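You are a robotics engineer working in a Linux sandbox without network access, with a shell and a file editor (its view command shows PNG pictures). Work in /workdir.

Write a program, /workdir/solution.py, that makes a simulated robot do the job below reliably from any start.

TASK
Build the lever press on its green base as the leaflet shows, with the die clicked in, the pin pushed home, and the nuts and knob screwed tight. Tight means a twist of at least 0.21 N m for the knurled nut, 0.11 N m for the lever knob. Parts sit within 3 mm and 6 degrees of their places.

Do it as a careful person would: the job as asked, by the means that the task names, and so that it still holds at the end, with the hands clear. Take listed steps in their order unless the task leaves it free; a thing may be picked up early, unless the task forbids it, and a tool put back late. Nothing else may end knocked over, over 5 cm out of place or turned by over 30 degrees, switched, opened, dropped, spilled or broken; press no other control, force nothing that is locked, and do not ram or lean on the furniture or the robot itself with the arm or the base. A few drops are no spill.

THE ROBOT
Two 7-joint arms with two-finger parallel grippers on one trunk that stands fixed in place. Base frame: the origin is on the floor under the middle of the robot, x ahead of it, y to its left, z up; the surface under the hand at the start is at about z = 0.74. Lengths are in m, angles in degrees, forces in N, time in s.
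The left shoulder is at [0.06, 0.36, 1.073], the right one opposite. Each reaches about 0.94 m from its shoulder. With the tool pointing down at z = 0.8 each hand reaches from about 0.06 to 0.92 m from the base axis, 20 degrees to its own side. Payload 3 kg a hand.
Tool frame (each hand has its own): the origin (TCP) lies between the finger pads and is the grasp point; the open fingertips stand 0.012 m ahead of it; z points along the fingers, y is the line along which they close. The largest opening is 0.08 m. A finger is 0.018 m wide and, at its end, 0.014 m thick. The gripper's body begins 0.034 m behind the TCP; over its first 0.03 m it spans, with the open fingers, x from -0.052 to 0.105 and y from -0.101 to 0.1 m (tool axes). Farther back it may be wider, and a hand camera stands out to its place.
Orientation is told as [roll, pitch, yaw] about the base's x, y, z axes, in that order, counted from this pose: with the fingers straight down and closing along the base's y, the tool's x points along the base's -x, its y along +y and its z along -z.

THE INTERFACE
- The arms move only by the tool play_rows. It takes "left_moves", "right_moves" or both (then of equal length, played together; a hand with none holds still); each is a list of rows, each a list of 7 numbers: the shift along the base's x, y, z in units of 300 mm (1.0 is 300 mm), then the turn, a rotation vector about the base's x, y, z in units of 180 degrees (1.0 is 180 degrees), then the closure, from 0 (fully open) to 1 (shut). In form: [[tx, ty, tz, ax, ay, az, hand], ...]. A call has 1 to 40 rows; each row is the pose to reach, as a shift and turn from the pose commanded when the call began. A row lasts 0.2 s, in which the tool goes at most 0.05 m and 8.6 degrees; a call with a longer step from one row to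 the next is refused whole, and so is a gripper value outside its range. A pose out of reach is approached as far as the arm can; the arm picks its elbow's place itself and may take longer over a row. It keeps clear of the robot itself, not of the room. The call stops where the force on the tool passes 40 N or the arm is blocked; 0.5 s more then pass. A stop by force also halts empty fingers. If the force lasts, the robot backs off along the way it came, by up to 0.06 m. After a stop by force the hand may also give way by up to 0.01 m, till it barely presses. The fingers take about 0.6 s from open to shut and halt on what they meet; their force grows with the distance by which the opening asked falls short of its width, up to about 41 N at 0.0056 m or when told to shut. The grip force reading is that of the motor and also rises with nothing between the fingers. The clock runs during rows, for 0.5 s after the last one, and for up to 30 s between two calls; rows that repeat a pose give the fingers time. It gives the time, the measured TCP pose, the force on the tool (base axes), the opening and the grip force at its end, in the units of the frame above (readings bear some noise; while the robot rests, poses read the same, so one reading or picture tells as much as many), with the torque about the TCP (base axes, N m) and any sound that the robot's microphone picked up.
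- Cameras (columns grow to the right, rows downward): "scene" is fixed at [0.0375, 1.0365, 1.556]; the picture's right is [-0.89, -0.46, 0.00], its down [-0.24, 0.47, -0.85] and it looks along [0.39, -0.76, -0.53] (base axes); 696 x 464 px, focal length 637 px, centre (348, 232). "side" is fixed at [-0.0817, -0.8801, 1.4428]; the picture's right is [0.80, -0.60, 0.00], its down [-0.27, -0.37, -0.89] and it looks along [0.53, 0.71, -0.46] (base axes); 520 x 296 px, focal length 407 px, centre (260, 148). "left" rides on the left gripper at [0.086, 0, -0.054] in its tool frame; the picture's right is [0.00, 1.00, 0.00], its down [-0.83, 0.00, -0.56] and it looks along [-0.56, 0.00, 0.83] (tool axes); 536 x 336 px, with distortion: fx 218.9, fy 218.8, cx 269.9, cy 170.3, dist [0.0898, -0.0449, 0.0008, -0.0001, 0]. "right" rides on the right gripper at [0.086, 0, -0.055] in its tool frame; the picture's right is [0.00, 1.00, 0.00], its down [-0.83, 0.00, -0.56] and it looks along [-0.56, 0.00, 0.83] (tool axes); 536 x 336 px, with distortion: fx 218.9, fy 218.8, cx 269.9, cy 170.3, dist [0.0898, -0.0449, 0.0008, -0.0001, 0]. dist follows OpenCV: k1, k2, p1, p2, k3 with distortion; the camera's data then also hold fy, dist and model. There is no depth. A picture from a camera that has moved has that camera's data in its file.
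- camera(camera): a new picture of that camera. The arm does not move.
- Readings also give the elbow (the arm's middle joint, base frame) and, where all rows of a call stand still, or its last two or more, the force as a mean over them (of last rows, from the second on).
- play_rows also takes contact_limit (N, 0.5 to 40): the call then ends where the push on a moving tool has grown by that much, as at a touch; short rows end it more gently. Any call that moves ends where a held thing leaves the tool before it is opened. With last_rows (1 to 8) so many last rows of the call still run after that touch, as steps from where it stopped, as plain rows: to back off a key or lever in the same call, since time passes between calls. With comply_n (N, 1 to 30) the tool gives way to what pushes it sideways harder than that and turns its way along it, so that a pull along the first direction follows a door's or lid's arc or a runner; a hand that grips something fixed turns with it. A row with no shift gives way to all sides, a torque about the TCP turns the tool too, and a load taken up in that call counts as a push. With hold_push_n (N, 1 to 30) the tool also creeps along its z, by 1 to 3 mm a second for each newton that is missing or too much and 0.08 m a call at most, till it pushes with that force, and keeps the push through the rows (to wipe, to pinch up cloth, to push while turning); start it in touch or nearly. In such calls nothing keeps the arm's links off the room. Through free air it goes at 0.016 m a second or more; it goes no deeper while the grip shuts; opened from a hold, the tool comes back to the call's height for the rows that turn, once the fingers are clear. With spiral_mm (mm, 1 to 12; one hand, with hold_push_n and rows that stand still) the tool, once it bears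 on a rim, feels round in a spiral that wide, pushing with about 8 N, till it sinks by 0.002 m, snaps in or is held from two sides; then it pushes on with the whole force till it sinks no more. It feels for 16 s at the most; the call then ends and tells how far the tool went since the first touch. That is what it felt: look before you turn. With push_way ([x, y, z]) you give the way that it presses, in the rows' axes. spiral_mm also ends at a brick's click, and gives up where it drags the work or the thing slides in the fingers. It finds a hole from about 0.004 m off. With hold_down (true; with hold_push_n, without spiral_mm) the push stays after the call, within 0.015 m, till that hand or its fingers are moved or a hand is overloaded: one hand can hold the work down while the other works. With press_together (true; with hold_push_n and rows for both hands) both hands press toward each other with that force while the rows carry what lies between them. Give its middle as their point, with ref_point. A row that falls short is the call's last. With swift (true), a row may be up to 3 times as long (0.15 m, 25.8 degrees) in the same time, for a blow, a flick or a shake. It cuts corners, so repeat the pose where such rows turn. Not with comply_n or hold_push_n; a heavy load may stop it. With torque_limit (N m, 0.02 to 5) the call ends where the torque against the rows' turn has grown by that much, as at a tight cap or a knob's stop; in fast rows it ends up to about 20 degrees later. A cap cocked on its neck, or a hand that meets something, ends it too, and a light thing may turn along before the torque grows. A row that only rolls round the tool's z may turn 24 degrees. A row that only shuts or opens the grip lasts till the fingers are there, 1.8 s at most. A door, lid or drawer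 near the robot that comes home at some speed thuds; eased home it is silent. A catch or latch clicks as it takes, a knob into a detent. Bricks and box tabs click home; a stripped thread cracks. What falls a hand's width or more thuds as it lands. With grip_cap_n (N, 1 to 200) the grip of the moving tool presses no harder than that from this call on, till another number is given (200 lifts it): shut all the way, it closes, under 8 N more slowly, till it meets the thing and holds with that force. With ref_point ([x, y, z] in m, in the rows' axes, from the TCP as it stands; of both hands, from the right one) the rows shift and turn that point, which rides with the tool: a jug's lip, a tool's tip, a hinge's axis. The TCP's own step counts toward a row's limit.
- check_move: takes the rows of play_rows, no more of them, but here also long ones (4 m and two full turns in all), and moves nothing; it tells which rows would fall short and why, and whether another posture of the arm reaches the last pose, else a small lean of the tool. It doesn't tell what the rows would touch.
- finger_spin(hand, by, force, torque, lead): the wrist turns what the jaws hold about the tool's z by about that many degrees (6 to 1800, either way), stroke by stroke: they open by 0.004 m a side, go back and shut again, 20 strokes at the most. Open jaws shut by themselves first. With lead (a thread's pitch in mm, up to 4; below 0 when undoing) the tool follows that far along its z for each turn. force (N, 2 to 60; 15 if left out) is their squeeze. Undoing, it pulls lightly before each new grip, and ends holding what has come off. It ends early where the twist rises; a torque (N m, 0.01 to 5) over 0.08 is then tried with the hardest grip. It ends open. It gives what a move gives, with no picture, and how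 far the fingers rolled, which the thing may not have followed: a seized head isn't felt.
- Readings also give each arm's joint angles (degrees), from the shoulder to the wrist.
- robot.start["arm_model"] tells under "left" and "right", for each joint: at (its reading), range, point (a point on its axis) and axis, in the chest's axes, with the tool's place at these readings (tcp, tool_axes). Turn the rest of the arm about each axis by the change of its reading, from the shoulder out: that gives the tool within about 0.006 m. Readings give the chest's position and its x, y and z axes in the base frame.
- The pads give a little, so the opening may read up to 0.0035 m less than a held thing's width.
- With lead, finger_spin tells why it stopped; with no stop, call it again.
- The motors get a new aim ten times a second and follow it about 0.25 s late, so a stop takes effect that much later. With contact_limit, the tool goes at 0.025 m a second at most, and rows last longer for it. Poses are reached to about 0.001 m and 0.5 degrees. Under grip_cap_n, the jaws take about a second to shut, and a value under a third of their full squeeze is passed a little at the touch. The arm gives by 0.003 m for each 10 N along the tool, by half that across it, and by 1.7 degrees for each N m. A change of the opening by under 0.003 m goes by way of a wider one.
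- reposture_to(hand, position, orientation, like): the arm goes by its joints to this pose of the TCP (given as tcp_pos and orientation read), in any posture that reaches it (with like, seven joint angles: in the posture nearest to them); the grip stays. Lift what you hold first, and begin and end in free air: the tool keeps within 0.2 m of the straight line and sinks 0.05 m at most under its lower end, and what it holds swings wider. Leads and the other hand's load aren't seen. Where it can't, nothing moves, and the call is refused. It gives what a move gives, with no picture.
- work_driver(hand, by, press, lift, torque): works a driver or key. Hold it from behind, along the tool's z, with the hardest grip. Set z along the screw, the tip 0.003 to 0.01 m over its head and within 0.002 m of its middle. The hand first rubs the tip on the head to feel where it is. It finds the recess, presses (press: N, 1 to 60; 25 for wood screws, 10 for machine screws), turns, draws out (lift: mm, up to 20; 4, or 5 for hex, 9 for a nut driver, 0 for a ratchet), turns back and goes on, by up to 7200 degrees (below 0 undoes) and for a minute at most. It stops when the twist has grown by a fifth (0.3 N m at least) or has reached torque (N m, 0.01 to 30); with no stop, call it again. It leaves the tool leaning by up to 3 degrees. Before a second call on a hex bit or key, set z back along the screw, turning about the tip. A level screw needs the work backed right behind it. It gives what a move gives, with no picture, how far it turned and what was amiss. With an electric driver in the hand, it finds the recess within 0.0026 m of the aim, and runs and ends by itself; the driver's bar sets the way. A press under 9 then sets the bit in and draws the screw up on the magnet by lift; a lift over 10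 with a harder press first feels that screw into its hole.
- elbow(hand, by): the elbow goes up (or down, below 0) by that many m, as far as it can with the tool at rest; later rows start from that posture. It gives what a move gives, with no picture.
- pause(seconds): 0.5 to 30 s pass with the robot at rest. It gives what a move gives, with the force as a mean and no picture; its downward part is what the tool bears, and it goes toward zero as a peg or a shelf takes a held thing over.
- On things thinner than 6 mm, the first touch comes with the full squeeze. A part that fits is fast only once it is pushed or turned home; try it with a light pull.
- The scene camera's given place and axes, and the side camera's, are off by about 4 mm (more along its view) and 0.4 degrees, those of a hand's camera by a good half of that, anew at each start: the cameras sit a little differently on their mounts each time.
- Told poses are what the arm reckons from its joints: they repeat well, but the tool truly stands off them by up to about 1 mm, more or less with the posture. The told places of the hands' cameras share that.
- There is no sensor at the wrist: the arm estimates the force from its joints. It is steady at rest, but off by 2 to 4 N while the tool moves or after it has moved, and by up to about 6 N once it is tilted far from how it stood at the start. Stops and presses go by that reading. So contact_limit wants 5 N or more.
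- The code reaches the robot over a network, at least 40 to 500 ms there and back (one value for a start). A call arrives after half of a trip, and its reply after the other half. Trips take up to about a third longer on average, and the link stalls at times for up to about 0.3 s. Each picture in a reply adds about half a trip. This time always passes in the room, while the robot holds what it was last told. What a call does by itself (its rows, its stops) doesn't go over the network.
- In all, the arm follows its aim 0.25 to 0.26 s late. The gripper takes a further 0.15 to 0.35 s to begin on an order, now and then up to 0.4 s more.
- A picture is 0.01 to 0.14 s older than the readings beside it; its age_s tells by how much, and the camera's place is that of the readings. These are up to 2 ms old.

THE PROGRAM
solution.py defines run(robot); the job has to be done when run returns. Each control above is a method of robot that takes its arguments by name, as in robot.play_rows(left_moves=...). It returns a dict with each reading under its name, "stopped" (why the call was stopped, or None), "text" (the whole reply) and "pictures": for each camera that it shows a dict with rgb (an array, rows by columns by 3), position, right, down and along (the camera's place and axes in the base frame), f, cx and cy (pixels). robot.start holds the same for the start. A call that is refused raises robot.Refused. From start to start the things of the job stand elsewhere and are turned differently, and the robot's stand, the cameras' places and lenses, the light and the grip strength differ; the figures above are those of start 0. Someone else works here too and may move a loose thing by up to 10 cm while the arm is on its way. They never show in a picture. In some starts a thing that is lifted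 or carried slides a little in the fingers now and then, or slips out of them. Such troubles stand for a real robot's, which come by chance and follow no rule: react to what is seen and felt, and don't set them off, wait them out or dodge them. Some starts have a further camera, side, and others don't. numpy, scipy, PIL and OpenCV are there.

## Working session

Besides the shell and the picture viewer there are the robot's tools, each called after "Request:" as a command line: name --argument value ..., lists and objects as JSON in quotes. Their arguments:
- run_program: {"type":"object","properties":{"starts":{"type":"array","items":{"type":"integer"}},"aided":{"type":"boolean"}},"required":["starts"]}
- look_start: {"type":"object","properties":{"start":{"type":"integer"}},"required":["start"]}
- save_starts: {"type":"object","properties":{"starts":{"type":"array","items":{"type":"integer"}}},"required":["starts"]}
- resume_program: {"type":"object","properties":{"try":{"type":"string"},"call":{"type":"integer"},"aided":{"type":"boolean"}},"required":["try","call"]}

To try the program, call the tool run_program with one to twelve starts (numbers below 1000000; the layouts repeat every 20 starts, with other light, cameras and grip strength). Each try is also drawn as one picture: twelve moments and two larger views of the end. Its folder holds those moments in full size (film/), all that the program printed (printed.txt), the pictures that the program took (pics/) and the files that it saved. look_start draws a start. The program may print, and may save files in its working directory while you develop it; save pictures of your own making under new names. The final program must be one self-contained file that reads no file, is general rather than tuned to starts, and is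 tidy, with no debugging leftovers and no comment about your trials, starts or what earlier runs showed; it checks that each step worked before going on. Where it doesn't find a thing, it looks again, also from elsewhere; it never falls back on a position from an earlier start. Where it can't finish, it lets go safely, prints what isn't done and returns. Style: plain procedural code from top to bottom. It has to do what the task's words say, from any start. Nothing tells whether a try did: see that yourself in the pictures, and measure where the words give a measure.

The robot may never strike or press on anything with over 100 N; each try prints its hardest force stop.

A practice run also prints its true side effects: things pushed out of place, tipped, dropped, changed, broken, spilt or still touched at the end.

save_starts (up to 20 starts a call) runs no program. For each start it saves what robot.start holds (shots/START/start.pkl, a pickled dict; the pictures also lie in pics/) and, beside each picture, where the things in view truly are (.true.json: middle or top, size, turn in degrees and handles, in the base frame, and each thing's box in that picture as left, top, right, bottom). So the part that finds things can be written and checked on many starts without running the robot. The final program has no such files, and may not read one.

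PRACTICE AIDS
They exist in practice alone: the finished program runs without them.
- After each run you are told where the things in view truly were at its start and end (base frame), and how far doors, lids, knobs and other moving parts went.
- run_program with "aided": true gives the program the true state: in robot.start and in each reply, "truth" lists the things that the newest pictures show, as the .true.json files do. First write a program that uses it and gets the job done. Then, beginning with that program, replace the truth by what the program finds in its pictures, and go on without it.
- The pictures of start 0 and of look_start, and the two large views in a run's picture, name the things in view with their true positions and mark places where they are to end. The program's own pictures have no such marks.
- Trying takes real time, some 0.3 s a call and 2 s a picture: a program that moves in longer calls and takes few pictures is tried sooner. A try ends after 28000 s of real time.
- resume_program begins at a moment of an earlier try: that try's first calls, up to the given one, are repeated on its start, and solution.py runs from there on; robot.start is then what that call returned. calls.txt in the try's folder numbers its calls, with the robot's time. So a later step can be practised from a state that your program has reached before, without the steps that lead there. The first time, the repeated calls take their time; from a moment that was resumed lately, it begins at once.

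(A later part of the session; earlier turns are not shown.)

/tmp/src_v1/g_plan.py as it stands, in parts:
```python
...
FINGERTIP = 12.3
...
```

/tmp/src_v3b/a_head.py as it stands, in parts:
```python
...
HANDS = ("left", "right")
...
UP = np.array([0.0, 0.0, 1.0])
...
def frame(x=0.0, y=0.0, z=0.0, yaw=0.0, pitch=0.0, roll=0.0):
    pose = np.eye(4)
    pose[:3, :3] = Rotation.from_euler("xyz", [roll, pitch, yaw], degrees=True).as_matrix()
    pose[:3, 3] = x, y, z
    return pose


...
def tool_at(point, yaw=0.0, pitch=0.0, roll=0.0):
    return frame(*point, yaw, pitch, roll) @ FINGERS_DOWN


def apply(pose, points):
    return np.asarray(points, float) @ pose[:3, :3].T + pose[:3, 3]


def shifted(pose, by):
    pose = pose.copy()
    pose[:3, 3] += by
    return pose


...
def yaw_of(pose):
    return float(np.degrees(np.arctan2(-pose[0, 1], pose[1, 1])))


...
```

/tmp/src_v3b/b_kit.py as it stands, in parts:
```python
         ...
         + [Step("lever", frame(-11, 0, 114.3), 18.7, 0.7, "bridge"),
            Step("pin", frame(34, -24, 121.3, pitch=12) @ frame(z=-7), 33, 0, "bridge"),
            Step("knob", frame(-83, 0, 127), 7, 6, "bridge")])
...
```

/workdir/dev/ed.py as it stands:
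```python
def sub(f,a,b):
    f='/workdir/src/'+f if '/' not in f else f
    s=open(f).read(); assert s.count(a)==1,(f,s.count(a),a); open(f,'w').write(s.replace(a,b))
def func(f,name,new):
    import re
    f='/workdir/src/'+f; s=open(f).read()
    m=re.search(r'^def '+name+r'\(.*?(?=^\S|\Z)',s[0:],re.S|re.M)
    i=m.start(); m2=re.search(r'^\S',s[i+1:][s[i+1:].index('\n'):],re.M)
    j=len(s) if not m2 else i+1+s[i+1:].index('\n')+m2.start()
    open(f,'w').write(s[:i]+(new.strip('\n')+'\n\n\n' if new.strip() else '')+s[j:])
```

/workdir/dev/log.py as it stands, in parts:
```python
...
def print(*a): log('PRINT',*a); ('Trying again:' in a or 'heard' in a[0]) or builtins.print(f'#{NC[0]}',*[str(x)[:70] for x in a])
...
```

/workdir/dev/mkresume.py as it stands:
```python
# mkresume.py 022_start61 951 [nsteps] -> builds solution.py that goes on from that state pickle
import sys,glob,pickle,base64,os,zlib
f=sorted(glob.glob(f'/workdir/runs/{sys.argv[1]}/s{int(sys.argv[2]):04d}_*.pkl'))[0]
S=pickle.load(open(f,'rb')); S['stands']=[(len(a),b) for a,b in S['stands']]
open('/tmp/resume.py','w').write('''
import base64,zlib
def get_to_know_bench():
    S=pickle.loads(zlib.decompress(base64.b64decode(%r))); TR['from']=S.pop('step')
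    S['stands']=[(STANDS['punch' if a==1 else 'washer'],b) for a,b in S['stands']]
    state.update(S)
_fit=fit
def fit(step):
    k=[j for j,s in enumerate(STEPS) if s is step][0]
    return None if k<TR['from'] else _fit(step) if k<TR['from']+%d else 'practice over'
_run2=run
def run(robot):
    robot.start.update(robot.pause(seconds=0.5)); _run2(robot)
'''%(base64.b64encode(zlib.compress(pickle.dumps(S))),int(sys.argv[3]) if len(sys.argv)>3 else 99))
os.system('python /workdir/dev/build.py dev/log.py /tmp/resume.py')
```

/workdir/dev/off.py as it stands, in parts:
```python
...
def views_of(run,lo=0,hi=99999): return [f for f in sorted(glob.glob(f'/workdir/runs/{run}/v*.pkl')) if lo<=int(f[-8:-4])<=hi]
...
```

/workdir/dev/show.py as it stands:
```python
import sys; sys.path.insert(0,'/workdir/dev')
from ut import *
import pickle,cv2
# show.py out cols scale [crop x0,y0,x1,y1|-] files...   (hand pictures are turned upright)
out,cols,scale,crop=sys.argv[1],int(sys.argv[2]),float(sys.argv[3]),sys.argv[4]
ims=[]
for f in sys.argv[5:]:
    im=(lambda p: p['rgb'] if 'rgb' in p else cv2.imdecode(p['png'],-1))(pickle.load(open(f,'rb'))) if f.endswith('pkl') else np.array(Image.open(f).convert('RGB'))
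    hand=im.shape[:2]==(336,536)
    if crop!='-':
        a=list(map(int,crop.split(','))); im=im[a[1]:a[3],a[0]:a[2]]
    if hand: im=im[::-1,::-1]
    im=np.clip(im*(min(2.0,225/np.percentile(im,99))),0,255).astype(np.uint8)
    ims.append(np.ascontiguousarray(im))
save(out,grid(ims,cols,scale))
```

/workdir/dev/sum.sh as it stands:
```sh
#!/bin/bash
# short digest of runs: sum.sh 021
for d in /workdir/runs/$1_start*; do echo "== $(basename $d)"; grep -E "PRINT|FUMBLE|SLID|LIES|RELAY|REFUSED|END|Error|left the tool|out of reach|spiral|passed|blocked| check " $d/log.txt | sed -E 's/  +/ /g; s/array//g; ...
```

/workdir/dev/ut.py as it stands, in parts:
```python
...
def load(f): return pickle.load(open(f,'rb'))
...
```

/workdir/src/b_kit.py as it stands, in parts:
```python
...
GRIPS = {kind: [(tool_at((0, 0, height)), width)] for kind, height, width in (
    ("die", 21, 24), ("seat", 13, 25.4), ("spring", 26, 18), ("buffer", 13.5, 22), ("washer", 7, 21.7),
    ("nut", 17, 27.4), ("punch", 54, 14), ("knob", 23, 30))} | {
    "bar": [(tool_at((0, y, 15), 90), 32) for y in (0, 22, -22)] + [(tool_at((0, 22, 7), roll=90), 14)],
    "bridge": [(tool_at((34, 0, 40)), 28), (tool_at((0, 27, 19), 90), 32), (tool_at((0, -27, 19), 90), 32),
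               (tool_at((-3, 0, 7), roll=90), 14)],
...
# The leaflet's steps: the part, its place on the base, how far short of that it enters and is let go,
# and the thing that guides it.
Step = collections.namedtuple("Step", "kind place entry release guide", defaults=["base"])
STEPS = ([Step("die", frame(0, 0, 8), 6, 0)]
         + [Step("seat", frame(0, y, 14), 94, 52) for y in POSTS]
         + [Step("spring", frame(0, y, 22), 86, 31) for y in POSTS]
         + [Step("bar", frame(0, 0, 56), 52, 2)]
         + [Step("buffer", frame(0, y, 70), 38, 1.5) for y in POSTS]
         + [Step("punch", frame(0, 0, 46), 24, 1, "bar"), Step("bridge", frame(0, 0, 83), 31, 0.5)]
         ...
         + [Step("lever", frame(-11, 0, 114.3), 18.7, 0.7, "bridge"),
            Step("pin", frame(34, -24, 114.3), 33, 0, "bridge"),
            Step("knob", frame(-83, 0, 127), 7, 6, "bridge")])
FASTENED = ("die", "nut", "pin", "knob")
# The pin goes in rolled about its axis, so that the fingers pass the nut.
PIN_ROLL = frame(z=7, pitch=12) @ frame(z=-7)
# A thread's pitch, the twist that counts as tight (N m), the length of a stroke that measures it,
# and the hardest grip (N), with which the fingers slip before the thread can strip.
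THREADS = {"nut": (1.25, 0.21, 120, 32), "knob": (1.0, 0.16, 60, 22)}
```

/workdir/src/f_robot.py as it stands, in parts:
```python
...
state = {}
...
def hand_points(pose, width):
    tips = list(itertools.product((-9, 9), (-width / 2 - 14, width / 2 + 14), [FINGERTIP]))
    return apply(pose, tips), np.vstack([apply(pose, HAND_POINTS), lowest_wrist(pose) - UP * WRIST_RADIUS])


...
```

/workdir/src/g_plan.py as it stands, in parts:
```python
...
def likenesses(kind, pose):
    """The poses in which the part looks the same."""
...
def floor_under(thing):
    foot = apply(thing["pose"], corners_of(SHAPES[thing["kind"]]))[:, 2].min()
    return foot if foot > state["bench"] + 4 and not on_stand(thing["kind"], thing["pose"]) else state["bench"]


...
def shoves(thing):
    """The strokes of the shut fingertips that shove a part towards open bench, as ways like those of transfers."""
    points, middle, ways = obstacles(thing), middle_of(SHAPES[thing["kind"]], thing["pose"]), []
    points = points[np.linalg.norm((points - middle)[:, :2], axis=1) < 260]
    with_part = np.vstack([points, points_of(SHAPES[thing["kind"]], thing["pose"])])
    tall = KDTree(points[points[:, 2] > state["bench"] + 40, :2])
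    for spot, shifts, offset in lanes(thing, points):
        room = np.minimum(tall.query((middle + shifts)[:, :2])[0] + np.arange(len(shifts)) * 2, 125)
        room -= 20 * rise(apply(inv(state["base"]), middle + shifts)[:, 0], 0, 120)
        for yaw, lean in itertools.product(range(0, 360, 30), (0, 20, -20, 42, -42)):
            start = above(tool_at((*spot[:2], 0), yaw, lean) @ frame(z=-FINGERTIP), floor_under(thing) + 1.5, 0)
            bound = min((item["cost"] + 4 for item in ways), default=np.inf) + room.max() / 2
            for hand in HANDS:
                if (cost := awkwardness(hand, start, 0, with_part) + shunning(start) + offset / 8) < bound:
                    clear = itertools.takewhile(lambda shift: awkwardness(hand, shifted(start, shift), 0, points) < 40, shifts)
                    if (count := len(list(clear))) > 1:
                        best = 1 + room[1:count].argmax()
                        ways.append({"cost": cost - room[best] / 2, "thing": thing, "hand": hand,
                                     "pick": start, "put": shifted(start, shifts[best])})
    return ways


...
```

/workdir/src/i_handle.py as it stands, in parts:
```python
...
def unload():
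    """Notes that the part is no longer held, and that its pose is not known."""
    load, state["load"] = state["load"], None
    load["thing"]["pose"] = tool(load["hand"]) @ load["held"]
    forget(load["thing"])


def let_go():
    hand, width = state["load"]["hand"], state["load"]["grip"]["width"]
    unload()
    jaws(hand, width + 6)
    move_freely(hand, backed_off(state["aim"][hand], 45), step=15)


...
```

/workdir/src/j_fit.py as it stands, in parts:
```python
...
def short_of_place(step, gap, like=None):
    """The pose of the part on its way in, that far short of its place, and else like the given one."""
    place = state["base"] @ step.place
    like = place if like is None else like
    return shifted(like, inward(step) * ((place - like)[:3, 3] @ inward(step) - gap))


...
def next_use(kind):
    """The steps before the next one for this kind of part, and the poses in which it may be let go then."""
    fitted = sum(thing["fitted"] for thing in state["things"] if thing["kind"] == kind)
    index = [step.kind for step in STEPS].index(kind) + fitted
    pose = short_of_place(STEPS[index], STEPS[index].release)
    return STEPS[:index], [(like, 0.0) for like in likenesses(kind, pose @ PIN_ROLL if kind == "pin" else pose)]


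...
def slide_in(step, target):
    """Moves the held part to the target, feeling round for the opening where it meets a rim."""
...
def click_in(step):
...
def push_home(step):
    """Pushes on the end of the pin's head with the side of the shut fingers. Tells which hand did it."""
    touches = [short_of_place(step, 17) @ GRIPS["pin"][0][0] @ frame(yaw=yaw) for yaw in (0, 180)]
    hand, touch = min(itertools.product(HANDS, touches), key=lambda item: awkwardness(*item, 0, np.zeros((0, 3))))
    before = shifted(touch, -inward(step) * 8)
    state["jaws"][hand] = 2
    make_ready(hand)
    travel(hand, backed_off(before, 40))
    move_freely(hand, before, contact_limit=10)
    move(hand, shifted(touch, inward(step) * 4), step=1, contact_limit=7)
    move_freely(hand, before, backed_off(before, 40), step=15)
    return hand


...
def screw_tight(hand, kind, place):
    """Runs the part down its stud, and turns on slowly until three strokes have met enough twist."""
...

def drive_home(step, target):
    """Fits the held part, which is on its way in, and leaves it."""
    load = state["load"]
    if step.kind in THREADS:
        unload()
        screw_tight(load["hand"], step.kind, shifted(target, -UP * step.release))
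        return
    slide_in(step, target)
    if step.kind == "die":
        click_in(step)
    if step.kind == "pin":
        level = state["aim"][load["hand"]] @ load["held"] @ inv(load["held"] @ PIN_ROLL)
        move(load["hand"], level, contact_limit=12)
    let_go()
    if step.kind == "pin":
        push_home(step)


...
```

```bash
cd /workdir && dev/sum.sh 027 230; grep -E "TWIST|idle|CHECK" runs/027_start73/log.txt | sed -E 's/  +/ /g' | cut -c1-200; sed -n 1,6p runs/027_start73/log.txt | sed -E 's/  +/ /g' | cut -c1-200
```

```text
== 027_start73
#7 PRINT Trying again: the lever had to be pushed to where it can be gripped
#35 LIES lever 4 views at [ 19.2 -110. 10.2] score 0.71 (([ 19.5, -108.8, 11.1]), ([13.3, 0. ]), 0) [[19.0, -110.0, 11.0, -77.0, 0]] 61 s
#43 PRINT Trying again: the lever had to be pushed to where it can be gripped
#70 LIES lever 4 views at [ 20.3 -108.7 10.2] score 0.71 (([ 19.6, -108.7, 10.9]), ([13.4, 0. ]), 0) [[19.0, -110.0, 11.0, -77.0, 0]] 64 s
#78 PRINT Trying again: the lever had to be pushed to where it can be gripped
#106 LIES lever 4 views at [ 19.2 -110.1 10.2] score 0.71 (([ 19.4, -108.7, 11.1]), ([13.3, 0. ]), 0) [[19.0, -110.0, 11.0, -77.0, 0]] 67 s
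#114 PRINT Trying again: the lever had to be pushed to where it can be gripped
#142 LIES lever 4 views at [ 19. -110.2 10.2] score 0.72 (([ 19.6, -108.5, 11.1]), ([13.4, 0. ]), 0) [[19.0, -110.0, 11.0, -77.0, 0]] 65 s
#150 PRINT Trying again: the lever had to be pushed to where it can be gripped
#179 LIES lever 4 views at [ 18.8 -110.1 10.2] score 0.72 (([ 19.4, -108.8, 11.1]), ([13.4, 0. ]), 0) [[19.0, -110.0, 11.0, -77.0, 0]] 61 s
#185 PRINT Trying again: the lever had to be pushed to where it can be gripped
#213 LIES lever 4 views at [ 19. -110.3 10.2] score 0.72 (([ 19.4, -108.7, 11. ]), ([13.4, 0. ]), 0) [[19.0, -110.0, 11.0, -77.0, 0]] 63 s
#220 PRINT Trying again: the lever had to be pushed to where it can be gripped
#248 LIES lever 4 views at [ 19. -110.1 10.2] score 0.70 (([ 19.5, -108.5, 11. ]), ([13.4, 0. ]), 0) [[19.0, -110.0, 11.0, -77.0, 0]] 61 s
#256 PRINT Trying again: the lever had to be pushed to where it can be gripped
#283 LIES lever 4 views at [ 20.2 -108.7 10.2] score 0.72 (([ 19.5, -108.8, 11.1]), ([13.4, 0. ]), 0) [[19.0, -110.0, 11.0, -77.0, 0]] 62 s
#291 PRINT Trying again: the lever had to be pushed to where it can be gripped
#318 LIES lever 4 views at [ 20.4 -108.7 10.2] score 0.72 (([ 19.8, -108.7, 10.5]), ([13.4, 0. ]), 0) [[19.0, -110.0, 11.0, -77.0, 0]] 61 s
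#325 PRINT Trying again: the lever had to be pushed to where it can be gripped
#352 LIES lever 4 views at [ -84.8 -111.6 10.2] score 0.74 (([ -85.2, -111.8, 10.9]), ([-2.3, 0. ]), 0) [[-85.0, -112.0, 11.0, -92.0, 0]] 61 s
#374 PRINT Trying again: the pin is not where it was seen
#409 LIES pin 4 views at [-175.2 -98.7 7. ] score 0.74 (([-174.5, -98.6, 7.9]), ([-2.8, 0. ]), 0) [[-175.0, -99.0, 8.0, -96.0, 90]] 10 s
#634 PRINT The press is built.
#634 END cpu 1166 t 3448.4
#371 CHECK lever 0.0 home 0.60 [-0.5 1.4 0.3 0. 0. -0. ] raised 0.59 [-1.2 1.4 1.4] [[-12.0, 1.0, 125.0, -90.0, 1]]
#385 CHECK pin None home 0.10 [ 0.8 0.1 0.1 0. 0. -0.1] raised 0.16 [ 0.3 -26.2 -0.1] [[-175.0, -99.0, 8.0, -96.0, 90]]
#439 CHECK pin 0.0 home 0.54 [-0.1 0.2 -0.2 0. 0. -0.2] raised 0.37 [-0.2 -2.6 -0.1] [[34.0, -7.0, 122.0, 98.0, 92]]
#519 idle -200 mean 0.02 p85 0.10 F 0.1
#541 TWIST 60 mean 0.29 p85 0.39 F 18.8 []
#558 idle -60 mean -0.09 p85 -0.04 F 0.0
#580 TWIST 60 mean 0.30 p85 0.37 F 18.7 []
#597 idle -60 mean 0.04 p85 0.12 F 0.1
#619 TWIST 60 mean 0.27 p85 0.31 F 19.1 []
#625 CHECK knob 0.0 home 0.58 [ 0. 0.3 -0. 0. 0. 0. ] raised 0.64 [-0.5 1.5 2.1] []
#633 CHECK pin 0.0 home 0.52 [-0.6 -0.7 -0.2 0. 0. 0. ] raised 0.35 [-0.9 -2.9 0.1] [[33.0, -7.0, 122.0, 13.0, 93]]
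#4 play r 4 {'contact_limit': 8} t 1643.1 [107.4 -65.8 51.3] [0.0, -42.1, 89.9] F [-0.1, 0.1, -1.2] Mz 0.06 w 0.0 25.6
#5 play r 20 {'contact_limit': 9} t 1648.2 [ 22.3 -115.7 51. ] [0.0, -42.2, 89.9] F [0.2, 0.1, 0.0] Mz 0.12 w 0.0 26.0
#6 play r 2 {'contact_limit': 9} t 1649.5 [ 17.9 -117.8 51.2] [0.0, -42.2, 90.0] F [1.4, -0.3, -1.3] Mz 0.22 w 0.0 25.4
#7 play r 3 {'contact_limit': 20} t 1653.0 [ 17.7 -158. 96.1] [0.0, -42.2, 90.0] F [-1.5, 0.1, -1.8] Mz -0.1 w 0.0 25.7
#7 PRINT Trying again: the lever had to be pushed to where it can be gripped
#8 play r 2 {'contact_limit': 20} t 1655.7 [ 17.7 -184.7 125.6] [0.0, -42.1, 90.0] F [-0.4, -0.1, -2.1] Mz 0.06 w 0.0 25.8
```

```bash
cd /workdir && python - <<'EOF'
exec(open('dev/off.py').read())
for f in views_of('027_start73',410):
    p=pickle.load(open(f,'rb'))
    print(f[-8:-4],*[(t['name'][-5:],(np.array(t['centre'])*1000-(595,140,740)).round(),t['yaw'],t['tilt'],t['size']) for t in p['truth'] if t['name'][-3:] in ('pin','ver')])
EOF
grep -E "^#(42[0-9]|43[0-9]|45[0-9]|46[0-3]|62[0-9]|63[0-9]) " runs/027_start73/log.txt | sed -E 's/  +/ /g' | cut -c1-190; python dev/show.py v/a.png 3 2 140,0,400,230 runs/027_start73/v0439.pkl runs/027_start73/v0625.pkl runs/027_start73/v0633.pkl
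```

```text
0413 ('lever', array([-12.,   1., 124.]), -90.0, 1, [0.028, 0.162, 0.02]) ('t pin', array([-175.,  -99.,    7.]), -96.0, 90, [0.014, 0.016, 0.053])
0415 ('lever', array([-12.,   1., 124.]), -90.0, 1, [0.028, 0.162, 0.02]) ('t pin', array([-175.,  -99.,    7.]), -96.0, 90, [0.014, 0.016, 0.053])
0418 ('lever', array([-12.,   1., 124.]), -90.0, 1, [0.028, 0.162, 0.02]) ('t pin', array([-175.,  -99.,    7.]), -36.0, 90, [0.014, 0.016, 0.053])
0420 ('lever', array([-12.,   1., 124.]), -90.0, 1, [0.028, 0.162, 0.02]) ('t pin', array([-174.,  -99.,   22.]), -36.0, 90, [0.014, 0.016, 0.053])
0424 ('lever', array([-12.,   1., 124.]), -90.0, 1, [0.028, 0.162, 0.02]) ('t pin', array([ 34., -45., 129.]), 180.0, 90, [0.014, 0.016, 0.053])
0439 ('lever', array([-12.,   1., 124.]), -90.0, 1, [0.028, 0.162, 0.02]) ('t pin', array([ 34.,  -7., 121.]), 98.0, 92, [0.014, 0.016, 0.053])
0442 ('lever', array([-12.,   1., 124.]), -90.0, 1, [0.028, 0.162, 0.02]) ('t pin', array([ 34.,  -7., 121.]), 98.0, 92, [0.014, 0.016, 0.053])
0444 ('lever', array([-12.,   1., 124.]), -90.0, 1, [0.028, 0.162, 0.02]) ('t pin', array([ 34.,  -7., 121.]), 98.0, 92, [0.014, 0.016, 0.053])
0447 ('lever', array([-12.,   1., 124.]), -90.0, 1, [0.028, 0.162, 0.02]) ('t pin', array([ 34.,  -7., 121.]), 98.0, 92, [0.014, 0.016, 0.053])
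0449 ('lever', array([-12.,   1., 124.]), -90.0, 1, [0.028, 0.162, 0.02]) ('t pin', array([ 34.,  -7., 121.]), 98.0, 92, [0.014, 0.016, 0.053])
0451 ('lever', array([-12.,   1., 124.]), -90.0, 1, [0.028, 0.162, 0.02]) ('t pin', array([ 34.,  -7., 121.]), 98.0, 92, [0.014, 0.016, 0.053])
0625 ('lever', array([-11.,   1., 124.]), -90.0, 1, [0.028, 0.162, 0.02]) ('t pin', array([ 33.,  -8., 121.]), 12.0, 93, [0.014, 0.016, 0.053])
0633 ('lever', array([-12.,   1., 124.]), -90.0, 1, [0.028, 0.162, 0.02]) ('t pin', array([ 33.,  -7., 121.]), 13.0, 93, [0.014, 0.016, 0.053])
#420 held pin [0. 0. 0. 0. 0.] near [ 0. -0. 0. 0.] scores 0.85 0.85 w 14.6 (array([0.5, 0.6, 0. ]), 90)
#420 way 23 z [30, 34, 108, 136, 143, 152] 0.3 s
#423 play l 2 {'contact_limit': 15} t 3088.2 [ 35.4 -62.2 135. ] [-11.8, 0.1, -90.0] F [-0.4, 0.5, 1.1] Mz 0.19 w 14.6 33.1
#424 held pin [0. 0. 0. 0. 0.] near [-0. 0. 0. 0.] scores 0.79 0.81 w 14.6 (array([-0.2, -0.3, -0.8]), 90)
#425 lineup [-0.7 0.1 0.5 -0. -0. -0.1] 0.45
#426 play l 20 {'contact_limit': 6} t 3095.5 [ 34.8 -32.6 127.1] [-12.3, 0.0, -90.0] F [1.4, 0.1, 0.3] Mz -0.21 w 14.6 33.2
#427 play l 6 {'contact_limit': 6} t 3097.7 [ 35. -25.1 127.1] [-12.3, 0.0, -90.0] F [1.0, -0.2, 1.1] Mz -0.2 w 14.6 33.1
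#428 play l 3 {'contact_limit': 12} t 3099.3 [ 33.3 -25.4 127.7] [-0.2, -0.3, -90.1] F [0.4, 0.6, -0.1] Mz -0.11 w 14.6 33.1
#433 play r 2 {'contact_limit': 10} t 3113.7 [ 34.3 -50.8 127.4] [0.1, 0.1, 89.9] F [0.3, -0.7, -1.2] Mz -0.03 w 2.0 0.1
#434 play r 13 {'contact_limit': 7} t 3117.1 [ 34.3 -42.7 127.6] [0.1, 0.1, 89.9] F [0.2, -0.7, -0.6] Mz 0.14 w 2.0 0.2 stopped in row 13 (right hand): the force on the tool changed by as mu
#439 CHECK pin 0.0 home 0.54 [-0.1 0.2 -0.2 0. 0. -0.2] raised 0.37 [-0.2 -2.6 -0.1] [[34.0, -7.0, 122.0, 98.0, 92]]
#451 held knob [0. 0. 0. 0. 0.] near [ 0. 0. 0. -0.] scores 0.6 0.6 w 28.8
#452 lineup [-0.4 1.2 0.3 0. 0. -0.2] 0.67
#455 play l 17 {'contact_limit': 5} t 3164.1 [-83.5 0.1 155. ] [0.1, -0.6, 29.1] F [-2.0, 0.0, 1.2] Mz -0.07 w 28.8 32.8 stopped in row 14 (left hand): the force on the tool changed by as mu
#457 play l 20 {'contact_limit': 7} t 3173.2 [-82.2 2.4 158.2] [0.0, -0.2, -171.1] F [3.1, 0.6, -1.9] Mz -0.09 w 28.6 32.9 stopped in row 10 (left hand): the force on the tool changed by as 
#462 play l 12 {'torque_limit': 0.4} t 3184.5 [-82.6 1.3 155.8] [0.3, -0.1, -171.0] F [4.7, -0.2, -0.5] Mz 0.01 w 28.8 19.0
#625 CHECK knob 0.0 home 0.58 [ 0. 0.3 -0. 0. 0. 0. ] raised 0.64 [-0.5 1.5 2.1] []
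#628 play r 2 {'contact_limit': 10} t 3433.4 [ 34.5 -50.6 126.9] [0.0, -0.1, 90.3] F [1.5, -1.9, -0.5] Mz 0.03 w 2.0 0.0
#629 play r 13 {'contact_limit': 7} t 3436.8 [ 34.8 -42.7 127.5] [0.1, 0.1, 90.2] F [-0.7, -1.7, -2.0] Mz -0.04 w 2.0 0.2 stopped in row 13 (right hand): the force on the tool changed by as 
#633 CHECK pin 0.0 home 0.52 [-0.6 -0.7 -0.2 0. 0. 0. ] raised 0.35 [-0.9 -2.9 0.1] [[33.0, -7.0, 122.0, 13.0, 93]]
#634 PRINT The press is built.
#634 END cpu 1166 t 3448.4
```

View /workdir/v/a.png

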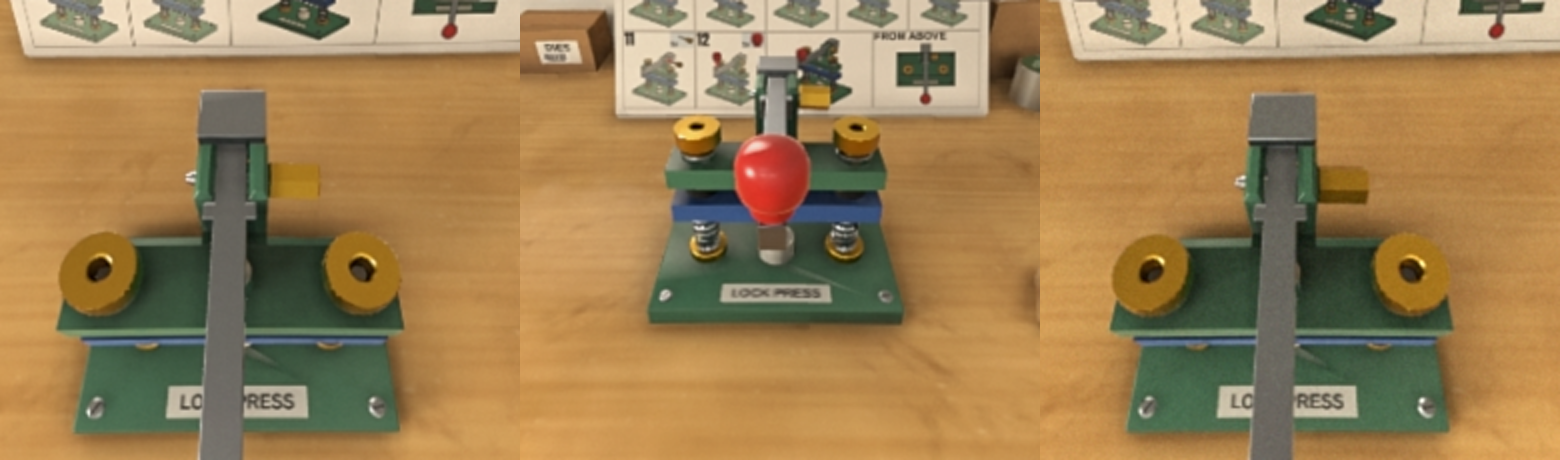

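```bash
cd /workdir && python - <<'EOF'
exec(open('dev/ed.py').read())
sub('b_kit.py','''Step("pin", frame(34, -24, 114.3), 33, 0, "bridge"),''','''Step("pin", frame(34, -24, 121.3, pitch=12) @ frame(z=-7), 33, 0, "bridge"),''')
sub('b_kit.py','''# The pin goes in rolled about its axis, so that the fingers pass the nut.
PIN_ROLL = frame(z=7, pitch=12) @ frame(z=-7)
''','')
sub('b_kit.py','''# and the thing that guides it.''','''# and the thing that guides it. The pin goes in rolled about its axis, so that the fingers pass the nut.''')
sub('b_kit.py','120, 32)','120, 36)')
sub('j_fit.py','''    pose = short_of_place(STEPS[index], STEPS[index].release)
    return STEPS[:index], [(like, 0.0) for like in likenesses(kind, pose @ PIN_ROLL if kind == "pin" else pose)]''','''    return STEPS[:index], [(like, 0.0) for like in likenesses(kind, short_of_place(STEPS[index], STEPS[index].release))]''')
func('j_fit.py','drive_home','''
def drive_home(step, target):
    """Fits the held part, which is on its way in, and leaves it."""
    hand = state["load"]["hand"]
    if step.kind in THREADS:
        unload()
        screw_tight(hand, step.kind, shifted(target, -UP * step.release))
        return
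    slide_in(step, target)
    if step.kind == "die":
        click_in(step)
    let_go()
    if step.kind == "pin":
        push_home(step)
''')
sub('j_fit.py','''    touches = [short_of_place(step, 17) @ GRIPS["pin"][0][0] @ frame(yaw=yaw) for yaw in (0, 180)]
''','''    beside = apply(short_of_place(step, 19), (0, 0, 7)) + UP * 6
    touches = [tool_at(beside, yaw_of(state["base"]) + yaw) for yaw in (90, -90)]
''')
sub('g_plan.py','''            for hand in HANDS:
                if (cost := awk''','''            for hand in HANDS if hand_points(start, 0)[0][:, 2].min() < floor + 4 else ():
                if (cost := awk''')
sub('g_plan.py','''frame(z=-FINGERTIP), floor_under(thing) + 1.5, 0)''','''frame(z=-FINGERTIP), floor + 1.5, 0)''')
sub('g_plan.py','''    tall = KDTree(points[points[:, 2] > state["bench"] + 40, :2])''','''    tall, floor = KDTree(points[points[:, 2] > state["bench"] + 40, :2]), floor_under(thing)''')
sub('g_plan.py','(0, 20, -20, 42, -42)','(0, 20, -20, 42)')
EOF
export OMP_NUM_THREADS=1; (timeout 400 python dev/nearsim.py 0 30 punch lever > /tmp/n1.txt 2>&1 & timeout 400 python dev/nearsim.py 0 30 pin nut > /tmp/n2.txt 2>&1; wait); cat /tmp/n1.txt /tmp/n2.txt | cut -c1-40; python dev/mkresume.py 022_start63 840 1
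```

```text
punch [0, 15, 3, 10, 2] 695:(85,-16,0)r1
lever [9, 5, 1, 12, 3] 495:(-52,101,0)r0
pin [4, 4, 3, 10, 9] 495:(-99,96,0)r0>(-
nut [9, 14, 1, 5, 1] 645:(89,-10,0)r1>(8
1845 lines
```

Request:
resume_program --try "022_start63" --call 840 --aided true

```text
start 63: the program ran to its end; ended at 6497 s after 2172 calls; force stops 0; side effects: none; picture: runs/028_start63/film.png
truly, at the start (base frame, m): spring seat middle [0.658, 0.371, 0.744], turned -65.0 degrees; return spring middle [0.709, 0.314, 0.757], turned -123.0 degrees; rubber buffer middle [0.5, 0.235, 0.746], turned 23.0 degrees; thick washer middle [0.509, -0.061, 0.76], turned -89.0 degrees; spring seat middle [0.509, 0.429, 0.744], turned 58.0 degrees; return spring middle [0.44, 0.183, 0.757], turned 20.0 degrees; rubber buffer middle [0.773, 0.412, 0.746], turned 108.0 degrees; thick washer middle [0.51, -0.111, 0.76], turned -89.0 degrees; slide bar middle [0.606, 0.24, 0.747], turned -77.0 degrees; punch middle [0.495, 0.177, 0.78], turned -107.0 degrees; press bridge middle [0.597, -0.143, 0.765], turned -90.0 degrees; press lever middle [0.435, -0.027, 0.75], turned -171.0 degrees; pivot pin middle [0.523, -0.001, 0.747], turned -115.0 degrees; nest die middle [0.548, 0.104, 0.75], turned -67.0 degrees; knurled nut middle [0.504, 0.289, 0.748], turned 145.0 degrees; knurled nut middle [0.696, -0.064, 0.748], turned -54.0 degrees
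truly, at the end (base frame, m): spring seat middle [0.645, 0.138, 0.758], turned -64.0 degrees; return spring middle [0.644, 0.138, 0.779], turned -153.0 degrees; rubber buffer middle [0.646, 0.138, 0.816], turned 58.0 degrees; thick washer middle [0.644, 0.138, 0.839], turned -85.0 degrees; spring seat middle [0.645, 0.042, 0.758], turned 95.0 degrees; return spring middle [0.645, 0.042, 0.779], turned 36.0 degrees; rubber buffer middle [0.645, 0.042, 0.816], turned 147.0 degrees; thick washer middle [0.644, 0.042, 0.839], turned -91.0 degrees; slide bar middle [0.645, 0.091, 0.803], turned -90.0 degrees; punch middle [0.645, 0.09, 0.82], turned -113.0 degrees; press bridge middle [0.659, 0.09, 0.848], turned -90.0 degrees; press lever middle [0.633, 0.09, 0.864], turned -90.0 degrees; pivot pin middle [0.677, 0.051, 0.761], turned 151.0 degrees; nest die middle [0.645, 0.09, 0.758], turned -52.0 degrees; knurled nut middle [0.645, 0.138, 0.85], turned 59.0 degrees; knurled nut middle [0.645, 0.042, 0.85], turned -92.0 degrees
#2171 Stopped: no hand can get at the pin. Not fitted: pin, knob
```

```bash
cd /workdir; sed -n 1,22p runs/028_start63/log.txt | sed -E 's/  +/ /g; s/array//g' | cut -c1-220; grep -c LIES runs/028_start63/log.txt; grep PRINT runs/028_start63/log.txt | cut -c1-70 | head -8; cat /tmp/n2.txt | head -1 | tr '|' '\n' | grep FAIL; ls runs/028_start63/v* | head -14 | tr '\n' ' '
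```

```text
#1 check 9, 10, 11, 12 (row 6: joint 7 at its end (1 is at the shoulder); short by 0.004 m and 81.0 degrees; another posture of the arm reaches the last pose)
#2 check 9, 10, 11, 12 (row 6: joint 7 at its end (1 is at the shoulder); short by 0.004 m and 81.0 degrees; another posture of the arm reaches the last pose)
#3 check 9, 10, 11, 12 (row 6: joint 7 at its end (1 is at the shoulder); short by 0.004 m and 81.0 degrees; another posture of the arm reaches the last pose)
#4 check 9, 10, 11, 12 (row 6: joint 7 at its end (1 is at the shoulder); short by 0.005 m and 80.0 degrees; another posture of the arm reaches the last pose)
#8 play l 4 {'contact_limit': 8} t 1689.2 [ 0.5 -105.2 32.3] [-0.1, 42.2, -120.0] F [-0.3, -3.2, 0.7] Mz 0.15 w 0.0 34.3
#9 play l 6 {'contact_limit': 9} t 1691.3 [ 11.3 -87.8 32.4] [-0.1, 42.2, -119.9] F [-1.4, -5.0, 0.4] Mz 0.06 w 0.0 34.7
#10 play l 3 {'contact_limit': 20} t 1694.8 [ -8.5 -122.5 77. ] [-0.1, 42.1, -120.0] F [-0.1, -1.8, -0.6] Mz -0.14 w 0.0 35.0
#10 PRINT Trying again: the pin had to be pushed to where it can be gripped
#11 play l 2 {'contact_limit': 20} t 1697.5 [ -22.3 -145.4 106.2] [-0.1, 42.1, -119.9] F [0.2, -2.7, -1.0] Mz 0.06 w 0.0 35.1
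#14 play l 21 {} t 1704.0 [ -14.5 -129.4 208.2] [0.2, 31.9, -66.6] F [-1.5, -4.9, 0.1] Mz -0.19 w 80.1 0.0 left hand out of reach, approached as far as the arm can: row 10 (row 10: the arm is stretched; shor [35.5, 69.8,
#14 PRINT Trying again: the left hand fell short of its goal
#45 LIES pin 4 views at [ 232.8 -210. 21. ] score 0.29 (([ 199.5, -234.8, 7.1]), ([-103.8, 0. ]), 0) [[25.0, -50.0, 21.0, 150.0, 90]] 9 s
#57 LIES pin 4 views at [ 247.4 -227.6 7. ] score 0.23 (([ 205.9, -240.3, 7. ]), ([77.1, 0. ]), 0) [[25.0, -50.0, 21.0, 150.0, 90]] 9 s
#70 LIES pin 4 views at [ 205.9 -177.6 26.1] score 0.26 (([ 178. , -175.6, 7.1]), ([8.8, 0. ]), 0) [[25.0, -50.0, 21.0, 150.0, 90]] 9 s
#101 LIES pin 4 views at [ 25.9 -50.8 21. ] score 0.69 (([ 25.5, -50. , 21. ]), ([-29.8, 0. ]), 0) [[25.0, -50.0, 21.0, 150.0, 90]] 11 s
#105 play l 4 {'contact_limit': 8} t 1902.9 [ 3.5 -100.2 32.1] [0.1, 41.9, -119.8] F [0.0, -1.9, 1.0] Mz 0.11 w 0.0 34.7
#106 play l 6 {'contact_limit': 9} t 1905.0 [ 13.8 -82.8 31.8] [0.1, 41.9, -119.7] F [-1.1, -2.7, -1.4] Mz -0.05 w 0.0 34.8
#107 play l 3 {'contact_limit': 20} t 1908.5 [ -6.1 -117.7 76.5] [0.1, 41.9, -119.8] F [0.8, -2.0, 0.6] Mz -0.01 w 0.0 34.9
#107 PRINT Trying again: the pin had to be pushed to where it can be gripped
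#108 play l 2 {'contact_limit': 20} t 1911.2 [ -20.2 -141.1 106.6] [0.1, 41.9, -119.7] F [-0.5, -3.0, 0.0] Mz -0.04 w 0.0 34.6
#110 check left hand would fall short: row 3 (row 3: the arm is stretched; short by 0.007 m and 21.0 degrees; another posture of the arm reaches the last pose)
#131 LIES pin 4 views at [206.1 358.5 21. ] score 0.12 (([236.1, 387.5, 7. ]), ([96.5, 0. ]), 0) [[29.0, -44.0, 21.0, 150.0, 90]] 7 s
104
#10 PRINT Trying again: the pin had to be pushed to where it can be gr
#14 PRINT Trying again: the left hand fell short of its goal
#107 PRINT Trying again: the pin had to be pushed to where it can be g
#163 PRINT Trying again: the pin had to be pushed to where it can be g
#167 PRINT Trying again: the left hand fell short of its goal
#253 PRINT Trying again: no hand can get at the pin
#407 PRINT Trying again: no hand can get at the pin
#644 PRINT Trying again: no hand can get at the pin
 695:(85,-16,0)r0 NONE FAIL 
 695:(42,116,0)r1>(56,112)L20/5s>(64,99)L20/4s NONE FAIL 
 645:(61,16,0)r1 NONE FAIL 
 695:(91,-35,0)r1 NONE FAIL 
 645:(-70,-25,0)r1>(-63,-12)L42/6s NONE FAIL 
 645:(30,-61,14)r1>(30,-46)L20/5s NONE FAIL 
 695:(39,-46,14)r0>(39,-31)L20/7s NONE FAIL 
 595:(-37,58,14)r1>(-41,43)L42/5s>(-33,30)L42/7s NONE FAIL 
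 645:(-78,-12,0)r0>(-64,-16)L20/14s>(-56,-3)L42/10s NONE FAIL 
runs/028_start63/v0017.pkl runs/028_start63/v0020.pkl runs/028_start63/v0023.pkl runs/028_start63/v0026.pkl runs/028_start63/v0029.pkl runs/028_start63/v0032.pkl runs/028_start63/v0036.pkl runs/028_start63/v0039.pkl runs/028_start63/v0042.pkl runs/028_start63/v0045.pkl runs/028_start63/v0048.pkl runs/028_start63/v0051.pkl runs/028_start63/v0054.pkl runs/028_start63/v0057.pkl 
```

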